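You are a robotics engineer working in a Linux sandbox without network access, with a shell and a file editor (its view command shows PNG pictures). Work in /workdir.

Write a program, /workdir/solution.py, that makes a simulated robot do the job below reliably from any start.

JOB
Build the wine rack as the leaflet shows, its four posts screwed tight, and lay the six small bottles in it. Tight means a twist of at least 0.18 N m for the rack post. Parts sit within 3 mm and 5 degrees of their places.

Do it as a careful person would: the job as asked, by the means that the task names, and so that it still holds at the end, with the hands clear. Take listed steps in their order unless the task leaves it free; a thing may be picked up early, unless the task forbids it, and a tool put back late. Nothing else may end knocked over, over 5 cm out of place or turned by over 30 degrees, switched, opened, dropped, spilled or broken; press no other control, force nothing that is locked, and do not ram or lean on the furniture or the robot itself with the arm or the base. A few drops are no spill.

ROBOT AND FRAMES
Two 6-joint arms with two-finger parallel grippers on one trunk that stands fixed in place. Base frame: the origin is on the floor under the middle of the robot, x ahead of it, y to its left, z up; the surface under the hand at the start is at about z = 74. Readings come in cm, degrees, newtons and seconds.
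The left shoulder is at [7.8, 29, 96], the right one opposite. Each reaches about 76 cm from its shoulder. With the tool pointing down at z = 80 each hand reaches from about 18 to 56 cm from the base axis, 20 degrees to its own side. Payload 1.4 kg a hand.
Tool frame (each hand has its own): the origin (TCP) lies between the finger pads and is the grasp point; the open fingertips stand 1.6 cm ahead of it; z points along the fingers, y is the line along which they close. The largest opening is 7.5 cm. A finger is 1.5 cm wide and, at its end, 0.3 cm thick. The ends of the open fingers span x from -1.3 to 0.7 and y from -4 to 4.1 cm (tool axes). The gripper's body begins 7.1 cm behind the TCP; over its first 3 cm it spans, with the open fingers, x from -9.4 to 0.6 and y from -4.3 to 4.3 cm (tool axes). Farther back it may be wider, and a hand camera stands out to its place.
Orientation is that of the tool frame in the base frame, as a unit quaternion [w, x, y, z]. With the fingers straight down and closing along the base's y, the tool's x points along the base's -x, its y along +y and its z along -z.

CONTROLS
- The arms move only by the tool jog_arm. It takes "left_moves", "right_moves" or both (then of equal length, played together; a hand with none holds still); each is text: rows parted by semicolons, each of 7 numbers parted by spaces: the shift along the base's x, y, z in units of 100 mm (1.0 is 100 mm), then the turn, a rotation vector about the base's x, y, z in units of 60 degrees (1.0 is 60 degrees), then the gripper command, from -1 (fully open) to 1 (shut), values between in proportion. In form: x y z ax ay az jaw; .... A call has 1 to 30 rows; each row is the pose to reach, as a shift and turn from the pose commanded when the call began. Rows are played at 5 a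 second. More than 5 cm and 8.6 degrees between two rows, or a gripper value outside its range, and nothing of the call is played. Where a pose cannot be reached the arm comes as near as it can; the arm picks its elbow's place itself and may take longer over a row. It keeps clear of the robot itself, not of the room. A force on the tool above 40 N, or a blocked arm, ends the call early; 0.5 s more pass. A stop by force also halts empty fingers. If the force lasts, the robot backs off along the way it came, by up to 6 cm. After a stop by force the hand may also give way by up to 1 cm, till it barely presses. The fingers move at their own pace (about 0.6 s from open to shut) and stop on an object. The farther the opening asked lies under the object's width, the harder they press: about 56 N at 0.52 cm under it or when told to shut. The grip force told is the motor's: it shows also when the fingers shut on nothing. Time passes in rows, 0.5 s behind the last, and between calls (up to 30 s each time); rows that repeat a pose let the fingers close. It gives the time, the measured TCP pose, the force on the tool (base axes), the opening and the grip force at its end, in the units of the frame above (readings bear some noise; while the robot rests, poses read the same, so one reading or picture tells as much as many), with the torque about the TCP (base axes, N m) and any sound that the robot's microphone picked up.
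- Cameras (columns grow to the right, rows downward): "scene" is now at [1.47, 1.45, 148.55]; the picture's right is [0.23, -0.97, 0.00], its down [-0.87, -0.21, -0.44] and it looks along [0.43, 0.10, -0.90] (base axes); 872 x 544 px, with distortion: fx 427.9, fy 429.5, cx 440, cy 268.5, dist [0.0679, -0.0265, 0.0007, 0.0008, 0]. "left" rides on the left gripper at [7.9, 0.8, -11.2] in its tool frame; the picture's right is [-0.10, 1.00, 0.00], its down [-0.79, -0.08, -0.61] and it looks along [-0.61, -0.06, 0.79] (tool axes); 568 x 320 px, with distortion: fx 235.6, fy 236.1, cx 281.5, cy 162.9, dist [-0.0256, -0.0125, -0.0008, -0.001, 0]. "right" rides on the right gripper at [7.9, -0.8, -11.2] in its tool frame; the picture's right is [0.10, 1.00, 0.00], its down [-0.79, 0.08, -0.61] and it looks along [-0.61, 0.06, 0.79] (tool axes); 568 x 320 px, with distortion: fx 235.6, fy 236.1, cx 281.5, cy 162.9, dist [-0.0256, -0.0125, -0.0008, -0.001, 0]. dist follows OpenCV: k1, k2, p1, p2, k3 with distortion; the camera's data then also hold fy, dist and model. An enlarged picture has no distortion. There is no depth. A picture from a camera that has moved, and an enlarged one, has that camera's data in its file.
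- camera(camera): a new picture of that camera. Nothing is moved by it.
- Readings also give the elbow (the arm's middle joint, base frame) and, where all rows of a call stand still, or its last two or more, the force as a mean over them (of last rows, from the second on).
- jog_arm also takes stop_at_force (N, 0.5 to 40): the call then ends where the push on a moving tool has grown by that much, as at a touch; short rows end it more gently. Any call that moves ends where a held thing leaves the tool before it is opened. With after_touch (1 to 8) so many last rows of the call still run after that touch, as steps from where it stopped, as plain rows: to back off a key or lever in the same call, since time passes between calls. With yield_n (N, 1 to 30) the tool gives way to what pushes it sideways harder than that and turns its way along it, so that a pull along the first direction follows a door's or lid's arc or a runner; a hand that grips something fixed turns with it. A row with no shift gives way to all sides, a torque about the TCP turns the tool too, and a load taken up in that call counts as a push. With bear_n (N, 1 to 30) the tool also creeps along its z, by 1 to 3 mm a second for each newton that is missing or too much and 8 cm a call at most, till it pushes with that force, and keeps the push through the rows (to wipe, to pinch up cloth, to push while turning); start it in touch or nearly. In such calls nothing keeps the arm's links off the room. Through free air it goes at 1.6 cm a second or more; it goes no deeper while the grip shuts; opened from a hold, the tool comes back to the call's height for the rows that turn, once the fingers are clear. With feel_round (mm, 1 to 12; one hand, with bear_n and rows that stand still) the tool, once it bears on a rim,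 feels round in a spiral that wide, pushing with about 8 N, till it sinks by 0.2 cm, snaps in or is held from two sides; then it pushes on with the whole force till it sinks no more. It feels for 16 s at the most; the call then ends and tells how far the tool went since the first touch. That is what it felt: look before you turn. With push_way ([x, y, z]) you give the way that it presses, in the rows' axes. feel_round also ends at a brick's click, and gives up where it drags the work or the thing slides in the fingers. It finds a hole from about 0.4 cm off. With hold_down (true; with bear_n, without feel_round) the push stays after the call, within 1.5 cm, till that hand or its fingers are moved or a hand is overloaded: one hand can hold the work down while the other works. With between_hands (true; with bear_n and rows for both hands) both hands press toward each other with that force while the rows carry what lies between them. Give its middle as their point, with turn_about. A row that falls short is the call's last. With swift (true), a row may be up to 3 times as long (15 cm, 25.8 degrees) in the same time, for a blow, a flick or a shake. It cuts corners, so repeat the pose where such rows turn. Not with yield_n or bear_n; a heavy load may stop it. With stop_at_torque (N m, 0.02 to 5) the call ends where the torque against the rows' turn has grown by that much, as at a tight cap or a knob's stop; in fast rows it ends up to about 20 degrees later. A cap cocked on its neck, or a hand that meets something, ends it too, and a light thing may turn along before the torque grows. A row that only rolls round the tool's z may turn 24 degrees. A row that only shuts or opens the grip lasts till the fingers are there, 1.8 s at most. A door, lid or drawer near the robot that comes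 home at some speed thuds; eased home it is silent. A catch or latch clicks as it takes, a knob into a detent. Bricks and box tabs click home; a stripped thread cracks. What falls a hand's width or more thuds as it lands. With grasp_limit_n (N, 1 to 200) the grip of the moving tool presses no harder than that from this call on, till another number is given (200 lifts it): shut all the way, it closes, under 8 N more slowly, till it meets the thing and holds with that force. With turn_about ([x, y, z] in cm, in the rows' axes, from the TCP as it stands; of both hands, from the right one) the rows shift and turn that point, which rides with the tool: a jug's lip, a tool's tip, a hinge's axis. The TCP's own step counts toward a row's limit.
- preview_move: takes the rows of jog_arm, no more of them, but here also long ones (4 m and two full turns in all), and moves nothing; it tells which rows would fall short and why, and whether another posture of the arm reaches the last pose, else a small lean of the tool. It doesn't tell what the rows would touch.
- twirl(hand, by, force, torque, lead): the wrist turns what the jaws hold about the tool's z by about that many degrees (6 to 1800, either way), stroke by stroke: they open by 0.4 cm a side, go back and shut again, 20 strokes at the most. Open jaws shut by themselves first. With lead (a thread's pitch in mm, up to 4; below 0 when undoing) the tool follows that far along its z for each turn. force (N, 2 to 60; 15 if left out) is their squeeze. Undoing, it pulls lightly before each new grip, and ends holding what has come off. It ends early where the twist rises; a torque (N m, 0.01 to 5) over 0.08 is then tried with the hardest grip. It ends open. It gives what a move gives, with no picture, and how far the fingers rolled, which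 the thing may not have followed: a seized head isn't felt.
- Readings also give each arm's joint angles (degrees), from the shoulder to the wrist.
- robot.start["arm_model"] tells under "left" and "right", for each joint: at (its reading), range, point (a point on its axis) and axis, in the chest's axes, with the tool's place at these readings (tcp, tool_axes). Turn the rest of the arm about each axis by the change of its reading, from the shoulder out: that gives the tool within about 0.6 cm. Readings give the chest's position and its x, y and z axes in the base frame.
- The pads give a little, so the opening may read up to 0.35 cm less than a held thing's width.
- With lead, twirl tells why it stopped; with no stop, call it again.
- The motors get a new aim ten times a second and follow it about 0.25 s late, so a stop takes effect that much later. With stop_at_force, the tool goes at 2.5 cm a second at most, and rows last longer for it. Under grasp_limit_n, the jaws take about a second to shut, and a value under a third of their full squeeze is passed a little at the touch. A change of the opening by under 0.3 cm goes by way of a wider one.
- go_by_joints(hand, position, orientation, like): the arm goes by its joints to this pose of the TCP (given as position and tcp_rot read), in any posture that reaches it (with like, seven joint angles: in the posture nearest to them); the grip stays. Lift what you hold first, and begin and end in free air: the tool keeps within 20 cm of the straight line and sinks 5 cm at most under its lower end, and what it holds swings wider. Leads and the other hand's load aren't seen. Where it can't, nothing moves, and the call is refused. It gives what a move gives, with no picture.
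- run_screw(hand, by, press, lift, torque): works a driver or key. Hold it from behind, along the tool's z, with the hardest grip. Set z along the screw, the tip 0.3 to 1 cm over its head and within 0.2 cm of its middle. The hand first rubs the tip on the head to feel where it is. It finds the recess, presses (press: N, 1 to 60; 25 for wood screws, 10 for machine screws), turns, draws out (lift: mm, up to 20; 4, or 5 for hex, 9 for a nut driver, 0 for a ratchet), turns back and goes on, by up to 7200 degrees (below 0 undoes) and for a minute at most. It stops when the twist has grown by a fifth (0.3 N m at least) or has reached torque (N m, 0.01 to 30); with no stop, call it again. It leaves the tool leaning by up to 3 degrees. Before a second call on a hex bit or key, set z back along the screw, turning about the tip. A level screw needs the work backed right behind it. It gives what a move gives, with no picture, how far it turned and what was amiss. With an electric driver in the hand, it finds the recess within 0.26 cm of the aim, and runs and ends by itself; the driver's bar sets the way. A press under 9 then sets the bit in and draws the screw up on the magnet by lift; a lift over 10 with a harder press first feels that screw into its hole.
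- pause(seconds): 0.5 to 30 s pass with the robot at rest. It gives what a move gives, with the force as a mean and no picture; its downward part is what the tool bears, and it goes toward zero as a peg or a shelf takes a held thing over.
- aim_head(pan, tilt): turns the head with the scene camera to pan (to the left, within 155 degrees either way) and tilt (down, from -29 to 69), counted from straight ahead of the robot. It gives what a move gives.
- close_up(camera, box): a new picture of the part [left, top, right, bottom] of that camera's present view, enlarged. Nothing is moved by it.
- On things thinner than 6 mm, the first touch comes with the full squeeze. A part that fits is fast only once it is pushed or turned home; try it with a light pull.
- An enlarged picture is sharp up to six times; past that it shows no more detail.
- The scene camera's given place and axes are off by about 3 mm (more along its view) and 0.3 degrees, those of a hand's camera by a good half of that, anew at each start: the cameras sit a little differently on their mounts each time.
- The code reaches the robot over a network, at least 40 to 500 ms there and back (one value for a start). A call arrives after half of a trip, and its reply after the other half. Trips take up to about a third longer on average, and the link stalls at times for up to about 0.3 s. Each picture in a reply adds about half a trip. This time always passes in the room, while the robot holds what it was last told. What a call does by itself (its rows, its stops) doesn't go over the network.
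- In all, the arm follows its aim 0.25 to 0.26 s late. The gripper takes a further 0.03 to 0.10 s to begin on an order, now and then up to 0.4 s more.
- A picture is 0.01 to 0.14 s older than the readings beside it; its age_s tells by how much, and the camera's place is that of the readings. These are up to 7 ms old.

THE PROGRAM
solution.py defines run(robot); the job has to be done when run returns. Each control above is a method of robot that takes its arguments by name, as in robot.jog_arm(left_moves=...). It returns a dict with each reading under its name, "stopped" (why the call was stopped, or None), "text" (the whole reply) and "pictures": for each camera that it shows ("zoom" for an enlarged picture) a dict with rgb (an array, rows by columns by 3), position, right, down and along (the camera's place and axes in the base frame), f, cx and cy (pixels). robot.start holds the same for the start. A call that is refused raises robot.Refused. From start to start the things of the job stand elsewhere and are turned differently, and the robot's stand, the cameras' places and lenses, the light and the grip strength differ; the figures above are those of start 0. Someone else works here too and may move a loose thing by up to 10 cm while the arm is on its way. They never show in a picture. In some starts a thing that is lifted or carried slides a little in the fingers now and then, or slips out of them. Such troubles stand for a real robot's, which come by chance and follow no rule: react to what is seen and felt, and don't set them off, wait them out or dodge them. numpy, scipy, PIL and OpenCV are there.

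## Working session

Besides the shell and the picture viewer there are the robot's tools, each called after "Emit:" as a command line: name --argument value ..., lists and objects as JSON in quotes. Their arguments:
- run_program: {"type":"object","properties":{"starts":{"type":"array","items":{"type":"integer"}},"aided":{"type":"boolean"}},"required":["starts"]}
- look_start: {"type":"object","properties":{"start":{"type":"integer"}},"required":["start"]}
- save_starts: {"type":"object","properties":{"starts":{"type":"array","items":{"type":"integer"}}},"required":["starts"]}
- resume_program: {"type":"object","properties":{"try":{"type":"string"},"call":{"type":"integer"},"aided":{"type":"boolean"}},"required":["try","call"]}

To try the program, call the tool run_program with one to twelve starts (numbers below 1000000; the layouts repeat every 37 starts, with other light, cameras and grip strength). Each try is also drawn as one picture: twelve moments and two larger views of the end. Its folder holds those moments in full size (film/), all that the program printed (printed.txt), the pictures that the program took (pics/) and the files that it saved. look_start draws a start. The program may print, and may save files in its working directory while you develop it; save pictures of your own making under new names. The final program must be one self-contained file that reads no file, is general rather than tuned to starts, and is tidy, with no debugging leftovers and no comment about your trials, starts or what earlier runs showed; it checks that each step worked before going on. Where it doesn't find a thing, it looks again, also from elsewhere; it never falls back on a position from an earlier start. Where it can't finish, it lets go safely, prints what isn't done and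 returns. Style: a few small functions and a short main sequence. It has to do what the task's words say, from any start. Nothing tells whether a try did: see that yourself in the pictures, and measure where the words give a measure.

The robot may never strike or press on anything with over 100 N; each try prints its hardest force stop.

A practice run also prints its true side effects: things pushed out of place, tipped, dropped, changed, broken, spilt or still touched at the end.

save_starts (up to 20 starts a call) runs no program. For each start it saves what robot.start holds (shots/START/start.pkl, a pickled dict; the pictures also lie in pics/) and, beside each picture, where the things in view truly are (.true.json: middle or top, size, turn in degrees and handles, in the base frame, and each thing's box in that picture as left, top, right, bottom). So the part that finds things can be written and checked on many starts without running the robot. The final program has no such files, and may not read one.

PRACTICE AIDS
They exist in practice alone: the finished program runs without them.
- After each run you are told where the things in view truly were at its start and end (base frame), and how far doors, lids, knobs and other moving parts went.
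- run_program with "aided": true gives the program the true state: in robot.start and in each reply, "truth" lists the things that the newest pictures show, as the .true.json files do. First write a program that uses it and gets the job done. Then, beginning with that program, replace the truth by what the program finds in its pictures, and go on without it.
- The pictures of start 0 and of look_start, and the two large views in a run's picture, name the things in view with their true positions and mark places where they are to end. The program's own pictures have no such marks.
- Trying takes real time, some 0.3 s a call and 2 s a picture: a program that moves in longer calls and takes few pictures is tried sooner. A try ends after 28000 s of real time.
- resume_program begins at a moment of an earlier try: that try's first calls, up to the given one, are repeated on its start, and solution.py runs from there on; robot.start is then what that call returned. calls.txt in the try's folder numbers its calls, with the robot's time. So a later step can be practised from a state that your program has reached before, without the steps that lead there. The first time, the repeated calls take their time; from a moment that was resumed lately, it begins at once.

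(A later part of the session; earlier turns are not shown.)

```bash
cd /workdir; cat src/h_handle.py src/j_job.py src/i_base.py
```

```text
# ---------------------------------------------------------------- taking things and putting them down

def sight(cell, arm, body, cov, least=0.5):
    """Looks with the hand's camera and makes sure of where these things, one body, are, as far as they show."""
    picture, _ = cell.look(arm)
    share, count = cell.track([picture], body, cov)
    if share < least and count >= FEW:
        raise Trouble(f'the {body[0].kind.name} is not where it was')
    return picture


def two_views(cell, arm, thing):
    """Enlarged pictures of a thing at the rack, from the hand and from the head. Both cameras are placed by the rack."""
    whole = sight(cell, arm, cell.rack, sliding(0.3, 0.7))
    near, above = arm.picture(GRIP_VIEW), cell.close_up(cell.rack + [thing])
    above.T = inv(search([above], cell.rack, cell.things, cell.base.middle, spread([0.3, 0.3, 0.1], [0.05, 0.05, 0.5]))) @ above.T
    adjust([whole, near, above], cell.rack, cell.things,
           [([whole, near], arm.T[:3, 3], spread(0.2, 0.4)), ([above], cell.base.middle, spread(0.2, [0.05, 0.05, 0.4]))], (3, 2, 1.5))
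    return [near, above]


def reach_for(cell, step, body):
    """Brings the open fingers round the step's thing (a part of body), looking at it again and again on the way."""
    arm, tool = step.arm, step.source @ step.grasp.G
    hold, openings = inv(body[0].T) @ tool, (3.0, 2.4, 1.9, 1.4)
    costs = [judge(cell, arm, step.thing, step.source, step.grasp, opening=opening)[0][0] + 0.25 * k for k, opening in enumerate(openings)]
    q, margin = arm.reach(shift(z=np.array([12.0, 8, 4, 0])) @ tool @ shift(z=-APPROACH))
    arm.set_jaw(step.grasp.width + openings[np.argmin(costs)])
    cell.travel(arm, q[np.argmax(np.minimum(margin / 2, cell.clearance(arm, q)).clip(max=1.5))])
    picture, _ = cell.look(arm)
    if cell.wary and weed(cell, picture):
        raise Trouble('something has been moved')
    cell.track([picture], body, leeway(body[0], 0.5))
    cell.travel(arm, arm.joints(body[0].T @ hold @ shift(z=-APPROACH)))
    sight(cell, arm, body, leeway(body[0], 0.5), 0.67 if cell.wary and step.thing.kind not in (BOTTLE, STUD) else 0.5)
    arm.glide(body[0].T @ hold @ shift(z=-0.55 * APPROACH))
    sight(cell, arm, body, leeway(body[0], 0.25))
    arm.glide(body[0].T @ hold @ shift(z=-0.4 * APPROACH))
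    arm.settle(body[0].T @ hold @ shift(z=-0.4 * APPROACH), 0.3)
    arm.glide(body[0].T @ hold)
    arm.settle(body[0].T @ hold, 0.2)


def reach_into_rack(cell, thing, grasps, sweep=1):
    """Brings the fingers round a thing that is built in. Gives the arm and the grasp that it chose."""
    holds = list(itertools.product(cell.arms, grasps))
    costs = np.array([judge(cell, arm, thing, thing.T, grasp, sweep)[0] + grasp.cost for arm, grasp in holds])
    hold, way = np.unravel_index(costs.argmin(), costs.shape)
    if costs.min() > BLOCKED / 2:
        raise Trouble(f'the {thing.kind.name} is out of reach')
    thing.T = thing.T @ thing.kind.symmetries[way]
    reach_for(cell, Step(0, holds[hold][0], thing, holds[hold][1], thing.T, thing.T, True, []), cell.rack)
    return holds[hold]


def shut(arm, grasp, force):
    arm.set_jaw(0, grasp_limit_n=force)
    if abs(arm.width - grasp.width) > 0.4:
        arm.push([arm.aim] * 5)
    if abs(arm.width - grasp.width) > 0.4:
        arm.set_jaw(grasp.width + 2)
        raise Trouble('the fingers did not close on it')


def squared(kind, grip):
    """The thing's pose in the hand once the pads have centred it and turned it to fit."""
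    across = unit(np.cross(grip[:3, 2], [0, 1, 0]))
    side = np.cross(across, grip[:3, 2]) if kind.round else grip[:3, 1]
    grip = twist(np.r_[0, 0, 0, np.cross(side * np.sign(side[1]), [0, 1, 0])], np.zeros(3)) @ grip
    return shift(y=-grip[1, 3]) @ grip


def see_grip(cell, arm, pictures, doubt=1.0):
    """Sees how the held thing sits in the fingers; it may have slid or turned between the pads. False if it is not made out."""
    axes = np.kron(np.eye(2), arm.T[:3, :3])
    slight, slid = spread(0.25, [0.7, doubt, 0.7]), spread([0.9, 0.2, 0.9], [0.8, 9, 0.8])
    tries, before = [], arm.held.T
    for cov, handicap in ((slight, 0), (slid, 0.06), (slid, 0.06)):
        arm.held.T = before
        tries.append((cell.track(pictures, [arm.held], axes @ cov @ axes.T, arm.T[:3, 3])[0] - handicap, arm.held.T))
        if tries[-1][0] > 0.82:
            break
    share, arm.held.T = max(tries, key=lambda pair: pair[0])
    arm.grip = inv(arm.T) @ arm.held.T
    return share > 0.45


def check_grip(cell, arm, pictures, doubt=1.0):
    if arm.width < EMPTY or not see_grip(cell, arm, pictures, doubt):
        raise Trouble(f'the {arm.held.kind.name} does not sit in the fingers as it should')


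def lift(cell, arm, height):
    """Raises what the hand holds; from under something it is first drawn out sideways."""
    def crush(aside):
        way = np.r_[np.linspace(0 * UP, aside, 4), aside + np.linspace(0 * UP, height * UP, 6)]
        q, margin = arm.nearest(shift(*way.T) @ arm.T)
        gaps = cell.gaps(*arm.balls(q, arm.width, loaded=True), [arm.held])
        return sum(max(0, min(gap[0], 0) - 0.3 - gap.min()) for gap in gaps.values()) + 0.1 * norm(aside) + 9 * (margin[:4].min() < 0)

    aside = min(np.vstack([0 * UP, *(ring(0.3 * UP, radius, 12)[0] for radius in (1.5, 3, 4.5, 6))]), key=crush)
    if aside.any():
        arm.glide(shift(*aside) @ arm.T, 0.7, free=False)
    top = shift(z=height) @ arm.T
    for _ in range(3):
        if (top - arm.T)[2, 3] > 1.2:
            arm.withdraw(top)


def pick(cell, step):
    arm, thing, planned = step.arm, step.thing, inv(step.thing.T) @ step.source
    cell.misses.append((arm, step.source @ step.grasp.G))
    reach_for(cell, step, [thing])
    shut(arm, step.grasp, 200)
    arm.held, arm.grip = thing, squared(thing.kind, inv(arm.T) @ thing.T @ planned)
    lift(cell, arm, LIFT + 2 * (thing.kind is BOTTLE))
    check_grip(cell, arm, [arm.picture(GRIP_VIEW)], 2)
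    cell.misses.pop()


def let_go(arm, opening=1.5):
    arm.relax()
    arm.held = None
    arm.set_jaw(max(arm.jaw, arm.width + opening * (arm.jaw == 0)))
    arm.withdraw(arm.T @ shift(z=-APPROACH))


def carry(cell, arm, goal, height=LIFT):
    cell.travel(arm, arm.joints(shift(z=height) @ goal @ inv(arm.grip)))


def set_down(cell, arm, goal):
    thing = arm.held
    carry(cell, arm, goal)
    cell.look(arm)
    see_grip(cell, arm, [arm.picture(GRIP_VIEW)])
    for height in (2, 0.8):
        arm.glide(shift(z=height) @ goal @ inv(arm.grip))
    arm.glide(shift(z=-0.35) @ goal @ inv(arm.grip), 0.5, free=False)
    reached = shift(*(thing.T - goal)[:2, 3]) @ goal
    let_go(arm, 2)
    thing.T = reached
    sight(cell, arm, [thing], leeway(thing, 0.7))


def put_away(cell, arm):
    """Puts what the hand holds on the nearest free spot."""
    thing, grasp = arm.held, Grasp(inv(arm.grip), arm.width, 0)
    spots, costs = free_spots(cell, thing, thing.kind.rests[:1 + thing.kind.round], 300)
    for spot in spots[np.argsort(costs + 3 * (cell.base.dist(spots[:, :3, 3]) < 5))]:
        ways = judge(cell, arm, thing, spot, grasp)[0]
        if ways.min() < BLOCKED / 2:
            return set_down(cell, arm, spot @ thing.kind.symmetries[ways.argmin()])
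    raise Trouble(f'no room to put the {thing.kind.name} down')


def leave_here(cell, arm):
    """Lowers what the hand holds till it meets something, and lets go."""
    q, margin = arm.nearest(shift(z=-np.arange(0, 40, 0.5)) @ arm.T)
    arm.follow(q[:1 + np.cumprod((margin > 0) & (cell.clearance(arm, q) > -0.3))[1:].sum()], free=False)
    let_go(arm)


# ---------------------------------------------------------------- building things in

SEEN_TOO_NEAR, BACKLASH = 0.11, 0.1


class Fitting:
    """The thing that an arm holds, and its place in the base's frame."""

    def __init__(self, cell, arm, place):
        self.cell, self.arm, self.thing, self.place = cell, arm, arm.held, place
        self.aside = np.eye(4)

    def tool(self, height):
        return shift(z=height) @ self.cell.base.T @ self.place @ self.aside @ inv(self.arm.grip)

    def off(self, place):
        """How far the thing's ends are from a place, in the base's axes."""
        ends = self.thing.kind.ends
        return apply(inv(self.cell.base.T) @ self.thing.T, ends) - apply(place, ends)

    @property
    def miss(self):
        return self.off(self.place)

    def watch(self, doubt=1.0):
        check_grip(self.cell, self.arm, two_views(self.cell, self.arm, self.thing), doubt)

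    def arrive(self, height):
        """Brings the thing over its place, and makes sure that the hand has room there with the grip as it now is."""
        cell, arm = self.cell, self.arm
        carry(cell, arm, cell.base.T @ self.place, max(LIFT, height + 3))
        self.watch()
        centres, radii = arm.balls(arm.joints(self.tool(0)))
        if min(cell.gaps(centres, radii, [self.thing]).values()) < -0.5:
            raise Trouble(f'the {self.thing.kind.name} has slid in the fingers')

    def hover(self, height, within):
        """Comes down in steps. As they all go one way the joints' friction stays the same, and each can make up for the last one's error."""
        for attempt in range(3):
            for above in (1.9, 1.2, 0.6, 0):
                self.arm.glide(self.tool(height + above))
                if attempt == 0 and above > 1.5:
                    self.watch()
                if self.miss[:, 2].min() > height + above + 2:
                    raise Trouble(f'something is in the way of the {self.thing.kind.name}')
            if norm(self.off(self.place @ self.aside)[:2 - (self.thing.kind is POST), :2], axis=1).max() < within * (1 + attempt / 3):
                return

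    def thread(self, pin, seat):
        """Puts the thing's holes over pins that reach so high above its place, till it is no higher than seat."""
        self.arrive(pin)
        for attempt in range(20):
            self.hover(pin + 0.3, 0.12)
            self.arm.glide(self.tool(pin - 1), 0.5, free=False)
            for size in (None, 0.3, 0.6, 0.8):
                self.watch(2)
                highest = self.miss[:, 2].max()
                if highest < seat and np.abs(self.miss[0, :2]).max() < 0.3:
                    return
                if highest > pin - 0.3 or size == 0.8 or np.abs(self.miss[:, :2]).max() > 0.6:
                    break
                if size:
                    self.arm.wiggle(self.tool(seat - 1.3), size)
                else:
                    self.arm.glide(self.tool(seat - 1), 0.6, free=False)
            self.arm.withdraw(shift(z=pin + 1.5 - self.miss[:, 2].min()) @ self.arm.T)
            x, y, yaw = RNG.normal(size=3) * min(0.025 * attempt, 0.1)
            self.aside = shift(x, y) @ turn('z', 3 * yaw)
        raise Trouble(f'the {self.thing.kind.name} does not go on')

    def lay(self):
        """Lays a bottle into the notches. The hand's camera looks along it, and so sees it a little too near."""
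        self.aside = shift(z=SEEN_TOO_NEAR)
        self.arrive(0)
        for attempt in range(6):
            self.hover(0.4, 0.2)
            self.arm.glide(self.tool(-0.3), 0.5, free=False)
            self.watch(2)
            miss = self.miss + [0, SEEN_TOO_NEAR, 0]
            if (np.abs(miss) < [0.45, 0.13 + 0.02 * attempt, 0.5 + 0.1 * attempt]).all():
                return
            self.aside = self.aside @ shift(z=0.7 * miss[:, 1].mean().clip(-0.5, 0.5))
        raise Trouble('the bottle does not lie well')

    def finish(self):
        """Lets go, and sees that the thing sits in its place."""
        cell, thing = self.cell, self.thing
        let_go(self.arm)
        thing.T = cell.base.T @ self.place
        share = cell.track(two_views(cell, self.arm, thing), [thing], spread(0.3, 1))[0]
        if share < 0.5 or (np.abs(self.miss) > ([0.6, 0.55, 0.8] if thing.kind is BOTTLE else [0.4, 0.4, 0.6])).any():
            raise Trouble(f'the {thing.kind.name} does not sit in its place')
        thing.T = cell.base.T @ shift(y=self.miss[:, 1].mean() / 2 * (thing.kind is BOTTLE)) @ self.place
        cell.rack.append(thing)


# ---------------------------------------------------------------- screwing the posts

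SQUEEZE, FREE, TIGHT, LONGEST_STROKE = 200, 0.22, 0.42, 165


def stroke_ends(cell, arm, post, grasp):
    """The angles about the post, counted from its x, between which the hand is free to turn."""
    free = judge(cell, arm, post, post.T, grasp, opening=2.4)[0] < BLOCKED / 2
    up, down = (15 * np.argmin(np.r_[way[:12], False]) for way in (free[1:], free[:0:-1]))
    if up + down < 45:
        raise Trouble('no room to turn the post')
    up = min(up, max(LONGEST_STROKE - down, (LONGEST_STROKE + up - down) / 2))
    return up, -min(down, LONGEST_STROKE - up)


def screw(cell, arm, post, grasp):
    """Turns a post, which the fingers are round, stroke by stroke till it withstands a firm twist."""
    top, bottom = stroke_ends(cell, arm, post, grasp)

    def angle():
        return heading((inv(post.T) @ arm.T @ inv(grasp.G))[:3, 0])

    def arc(by, tool, height):
        turns = turn('z', np.linspace(0, by, 2 + int(abs(by) / 7.5))[1:])
        return arm.nearest(post.T @ shift(z=height) @ turns @ inv(post.T) @ tool)[0]

    def withstands(tool):
        for by in (5, 9, 13):
            arm.push(arm.leads(arc(-by, tool, 0)[[-1, -1, -1]]))
            if not FREE < arm.torque[2] < TIGHT:
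                break
        return arm.torque[2] >= TIGHT

    for stroke in range(1900 // int(top - bottom)):
        shut(arm, grasp, SQUEEZE)
        if stroke and withstands(arm.T):
            return let_go(arm, 2.4)
        if angle() > bottom + 5:
            arm.play(arm.leads(arc(bottom - angle(), arm.T, -0.15)), stop_at_torque=0.3)
        arm.held = None
        arm.set_jaw(grasp.width + 2.4)
        arm.follow(arc(top - angle(), post.T @ turn('z', angle()) @ grasp.G, 0.1))
        if stroke % 4 == 0:
            sight(cell, arm, cell.rack, sliding(0.3, 0.7))
        arm.settle(shift(z=0.1) @ post.T @ turn('z', top) @ grasp.G, 0.2)
    raise Trouble('the post does not get tight')


def tighten(cell, arm, post, grasp):
    """Screws the post, and sees that it has gone all the way down."""
    screw(cell, arm, post, grasp)
    seen = Thing(POST, post.T)
    pictures, others = two_views(cell, arm, post), [t for t in cell.things if t is not post]
    adjust(pictures, [seen], others, [([seen], seen.middle, spread([0.1, 0.1, 0.4], 0.5))], (8, 5, 3, 2, 1.5))
    if support(pictures, [seen], others)[0] < 0.5 or seen.middle[2] - post.middle[2] > 0.3:
        raise Trouble('the post is not screwed down')
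    cell.slack.remove(post)


# ---------------------------------------------------------------- truing the bottles

def stray(cell, bottle):
    """How far a bottle in the rack lies from its place, along the base's y."""
    return (inv(cell.base.T) @ bottle.T)[1, 3] - BOTTLE_SHIFT


def measure_bottles(cell, bottles):
    """Sees where bottles lie in their notches. A hand looks along them, so the head does it, with the arms out of the way."""
    for arm in cell.arms:
        cell.park(arm)
    picture, axes = cell.close_up(cell.rack, 20), np.kron(np.eye(2), cell.base.T[:3, :3])
    if cell.track([picture], cell.rack, sliding(0.5, 1.5))[0] < 0.5 or weed(cell, picture, bottles):
        raise Trouble('a part has left its place')
    frame = [t for t in cell.rack if t.kind is not BOTTLE]
    adjust([picture], frame, cell.things, [([picture], cell.base.middle, spread(0.2, [0.05, 0.05, 0.4]))], (3, 2, 1.5))
    for bottle in bottles:
        cell.track([picture], [bottle], axes @ spread([0.03, 0.7, 0.01], 0.05) @ axes.T)


def slide(cell, bottle):
    """Grips a bottle in the rack and moves it along its axis to its place."""
    arm, grasp = reach_into_rack(cell, bottle, [grasp for grasp in GRASPS[BOTTLE] if grasp.final])
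    shut(arm, grasp, 200)
    arm.relax()
    start, axis, beyond = arm.T, cell.base.T[:3, 1] * -np.sign(stray(cell, bottle)), 0
    by = abs(stray(cell, bottle)) + BACKLASH
    for _ in range(6):
        arm.glide(shift(*axis * (by + beyond)) @ start, 0.5, free=False)
        lack = by - (arm.T - start)[:3, 3] @ axis
        if abs(lack) < 0.05:
            break
        beyond += 0.7 * lack
    bottle.T = shift(*axis * (by - lack - BACKLASH)) @ bottle.T
    let_go(arm)


def true_up(cell):
    """Slides the bottles of the layer just laid till all of them lie in their places."""
    while True:
        bottles = [t for t in cell.rack[-3:] if t.kind is BOTTLE]
        measure_bottles(cell, bottles)
        worst = max(bottles, key=lambda bottle: abs(stray(cell, bottle)))
        if abs(stray(cell, worst)) < 0.17 or cell.slides >= 6:
            return
        cell.slides += 1
        slide(cell, worst)


# ---------------------------------------------------------------- one carry

def build_in(cell, step, place):
    fitting, thing = Fitting(cell, step.arm, place), step.thing
    if thing.kind is POST:
        fitting.thread(STUD_TOP - SLAB - TAB, 0.7)
        step.arm.held, thing.T = None, cell.base.T @ place
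        cell.rack.append(thing)
        cell.slack.append(thing)
        return tighten(cell, step.arm, thing, step.grasp)
    if thing.kind is BOTTLE:
        fitting.lay()
    else:
        fitting.thread((STUD_TOP if place[2, 3] < STUD_TOP else SLAB + TAB + POST.size[2]) - place[2, 3], 0.5)
    fitting.finish()


def perform(cell, step):
    """Makes one carry; or, if things are in its way, takes one of them aside."""
    for _ in range(3):
        if step.blockers:
            step = step_aside(cell, step.blockers[0])
    if step.blockers:
        raise Trouble(f'too much is in the way of the {step.thing.kind.name}')
    place = inv(cell.base.T) @ step.goal
    pick(cell, step)
    if step.final:
        build_in(cell, step, place)
    else:
        set_down(cell, step.arm, step.goal)


# ---------------------------------------------------------------- the job

def rail_slots(z):
    return [(BOTTLE_RAIL, [shift(0, 5.5, z)]), (NECK_RAIL, [shift(0, -5.5, z)])]


def bottle_slots(z):
    return [(BOTTLE, [shift(x, BOTTLE_SHIFT, z + BOTTLE_AXIS) @ turn('x', 90) for x in (-7.5, 0, 7.5)])]


UPPER = SLAB + TAB + POST_BODY
LEAFLET_STEPS = {'the lower rails': rail_slots(SLAB),
                 'the posts': [(POST, [shift(x, y, SLAB + TAB) for x, y, _ in STUDS])],
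                 'the lower bottles': bottle_slots(SLAB),
                 'the upper rails': rail_slots(UPPER),
                 'the cross ties': [(TIE, [shift(x, 0, UPPER + TAB) @ turn('z', 90) for x in (-13.5, 13.5)])],
                 'the upper bottles': bottle_slots(UPPER)}


def empty_slots(cell, kind, slots):
    built = [apply(inv(cell.base.T), t.middle) for t in cell.rack if t.kind is kind]
    return [slot for slot in slots if all(norm(apply(slot, kind.middle) - middle) > 2 for middle in built)]


def to_do(cell):
    """The steps of the leaflet that are not done, each with a kind of thing and the slots still empty for it."""
    steps = [(name, kind, empty_slots(cell, kind, slots)) for name, groups in LEAFLET_STEPS.items() for kind, slots in groups]
    return [(name, kind, slots) for name, kind, slots in steps if slots or kind is POST and cell.slack]


def hemmed_in(cell, thing):
    """Whether the parts that come before the thing's turn would make it hard to take; at its turn, whether the whole rack would."""
    def costs(rack):
        then = copy.copy(cell)
        then.rack, then.things = rack, rack + cell.all(BOARD, LEAFLET)
        return (judge(then, arm, thing, thing.T, grasp)[0].min() + grasp.cost for grasp in GRASPS[thing.kind] for arm in cell.arms)

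    steps = list(itertools.takewhile(lambda step: step[1] is not thing.kind, to_do(cell))) or to_do(cell)
    grown = cell.rack + [Thing(kind, cell.base.T @ slot) for _, kind, slots in steps for slot in slots]
    near = cell.base.dist(thing.balls[0], 16).min() < 15
    return near and all(cost > HARD for cost in costs(grown)) and min(costs(grown)) > min(costs(cell.rack)) + 1.5


def next_step(cell):
    _, kind, slots = to_do(cell)[0]
    urgent = [t for t in cell.loose() if cell.wary and hemmed_in(cell, t)]
    if urgent and all(t.kind is not kind for t in urgent):
        return step_aside(cell, urgent[0])
    if not cell.loose([kind]):
        raise Trouble(f'no {kind.name} was found')
    return best_step(cell, [t for t in urgent or cell.loose() if t.kind is kind], cell.base.T @ np.array(slots))


def work(cell):
    """Does the next thing that has to be done."""
    if len(cell.rack) == 1:
        if not base_is_placed(cell):
            return drag_base(cell)
        cell.base.T = cell.base.T @ BASE.symmetries[int(cell.base.T[0, 1] < 0)]
    if cell.slack:
        arm, grasp = reach_into_rack(cell, cell.slack[0], GRASPS[POST][:1], 7)
        return tighten(cell, arm, cell.slack[0], grasp)
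    if cell.rack[-1].kind is not BOTTLE:
        cell.slides = 0
    elif to_do(cell)[0][1] is not BOTTLE:
        true_up(cell)
    perform(cell, next_step(cell))


def free_hand(cell, arm, urgent):
    """Leaves the hand empty and clear of everything."""
    if arm.held and arm.width < EMPTY:
        cell.things.remove(arm.held)
        arm.held = None
    if arm.held and urgent:
        leave_here(cell, arm)
    elif arm.held:
        if cell.clearance(arm, arm.q) < 2:
            lift(cell, arm, LIFT)
        put_away(cell, arm)
    elif not arm.parked and cell.clearance(arm, arm.q) < 1.5:
        let_go(arm)


def persist(cell):
    """Works till all is done. After a trouble, everything is put down and looked for anew."""
    troubles, built = [], 0
    for _ in range(150):
        try:
            if troubles and troubles[-1]:
                for arm in cell.arms:
                    free_hand(cell, arm, troubles[-4:] == [True] * 4)
                survey(cell, troubles[-2:] != [True] * 2)
            if not to_do(cell):
                return true_up(cell)
            cell.wary = not any(troubles[-1:])
            work(cell)
            troubles.append(False)
        except (Trouble, ValueError) as trouble:
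            print(f'trouble: {trouble}')
            troubles.append(True)
        if len(cell.rack) - len(cell.slack) > built:
            troubles, built = troubles[-1:], len(cell.rack) - len(cell.slack)
        if sum(troubles) > 10:
            return


def clear_away(cell):
    for arm, urgent in itertools.product(cell.arms, (False, True)):
        try:
            free_hand(cell, arm, urgent)
            cell.park(arm)
        except Trouble as trouble:
            print(f'trouble: {trouble}')


def run(robot):
    cell = Cell(robot)
    try:
        get_ready(cell)
    except Trouble as trouble:
        return print(f'{trouble}; nothing is done')
    persist(cell)
    clear_away(cell)
    left = dict.fromkeys(name for name, _, _ in to_do(cell))
    print(f'not done: {", ".join(left)}' if left else 'done')


# ---------------------------------------------------------------- dragging the base to where both arms reach it

GYRATION = 10.0
RIM = np.r_[grid(np.linspace(-15.5, 15.5, 7), (-7.8, 7.8), 0.5), grid((-15.5, 15.5), (-2.6, 2.6), 0.5)]


def dragged(T, stud, ways, steps):
    """The poses that the base passes through while one stud is moved, again and again, by each of the ways."""
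    poses = [np.tile(T, (len(ways), 1, 1))]
    for _ in range(steps):
        r = poses[-1][:, :3, :3] @ stud
        spin = np.cross(r, ways)[:, 2] / (GYRATION ** 2 + stud @ stud)
        at = poses[-1][:, :3, 3] + r
        poses.append(shift(*(at + ways).T) @ turn('z', np.degrees(spin)) @ shift(*-at.T) @ poses[-1])
    return np.stack(poses[1:], 1)


def base_is_placed(cell):
    """Whether the base is near enough to the building site; the more drags have been made, the less is asked."""
    offset = inv(building_site(cell)) @ cell.base.T
    return np.abs(offset[[0, 1, 1], [3, 3, 0]] / [6, 4, 0.18]).max() < 1 + max(0, cell.drags - 8) / 4


def drags(cell):
    """All drags (stud, shift, poses passed), those that bring the base nearest to the building site first."""
    site, ways, found = building_site(cell), ring((0, 0, 0), 1, 24)[0], []
    for stud in STUDS:
        poses = dragged(cell.base.T, stud, ways, 16)
        rim = apply(poses, RIM)
        far = np.min([((rim - apply(site @ S, RIM)) ** 2).sum(-1).mean(-1) for S in BASE.symmetries], 0) ** 0.5
        for thing in cell.all(BOARD, LEAFLET):
            def depth(P):
                return (thing.kind.size[:2] / 2 + 0.3 - np.abs(apply(inv(thing.T), P)[..., :2])).min(-1).max(-1).clip(0)
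            crush = depth(rim) if thing.kind is BOARD else (1.5 - thing.dist(rim).min(-1)).clip(0)
            far += 6 * np.maximum.accumulate((crush - crush[:, 0].min()).clip(0), 1)
        found += [(far[k, n] + 0.08 * n, stud, ways[k] * (n + 1), poses[k, :n + 1]) for k, n in enumerate(1 + far[:, 1:].argmin(1))]
    return [drag[1:] for drag in sorted(found, key=lambda drag: drag[0])]


def drag_step(cell, stud, way, poses):
    """How to make this drag, or None if no arm can."""
    thing, steps = Thing(STUD, cell.base.T @ shift(*stud)), []
    rest = copy.copy(cell)
    rest.things = [t for t in cell.things if t is not cell.base]
    for arm, grasp in itertools.product(cell.arms, GRASPS[STUD]):
        ways = [judge(rest, arm, thing, shift(*way * part) @ thing.T, grasp) for part in (0, 0.5, 1.1)]
        costs = np.max([costs for costs, _ in ways], 0) + grasp.cost
        source, k = thing.T @ STUD.symmetries[costs.argmin()], costs.argmin()
        steps.append(Step(costs.min(), arm, thing, grasp, source, shift(*way) @ source, False, [t for _, blockers in ways for t in blockers[k]]))
    step = min(steps, key=lambda step: step.cost)
    swept = apply(poses, BASE.balls[:, :3])
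    step.blockers.extend(t for t in cell.loose() if t.dist(swept).min() < 1.8 and t.dist(swept).min() < t.dist(cell.base.balls[0]).min() + 0.3)
    return step if step.cost < np.inf else None


def haul(arm, way):
    """Moves the tool by this level shift, aiming beyond it as far as the soft arm gives. Tells how far it went."""
    start, beyond = arm.T, 0.7
    with contextlib.suppress(Trouble):
        for _ in range(3):
            arm.glide(shift(*way + beyond * unit(way)) @ start, 0.7, free=False)
            lack = norm(way) - (arm.T - start)[:3, 3] @ unit(way)
            if lack < 1.5:
                break
            beyond += min(lack, 2.5)
    return (arm.T - start)[:3, 3] * [1, 1, 0]


def drag_base(cell):
    """Makes one drag by a stud; or, if things are in its way, takes one of them aside."""
    for stud, way, poses in drags(cell)[:40]:
        step = drag_step(cell, stud, way, poses)
        if step and step.blockers:
            return perform(cell, step)
        if step:
            break
    else:
        raise Trouble('the base is out of reach')
    reach_for(cell, step, cell.rack)
    shut(step.arm, step.grasp, 25)
    cell.drags += 1
    cell.base.T = dragged(cell.base.T, stud, haul(step.arm, way)[None] / 16, 16)[0, -1]
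    let_go(step.arm, 2.5)
    if cell.track([cell.close_up(cell.rack, 30)], cell.rack, sliding(1.2, 7))[0] < 0.6:
        raise Trouble('the base is not where it should be')
```

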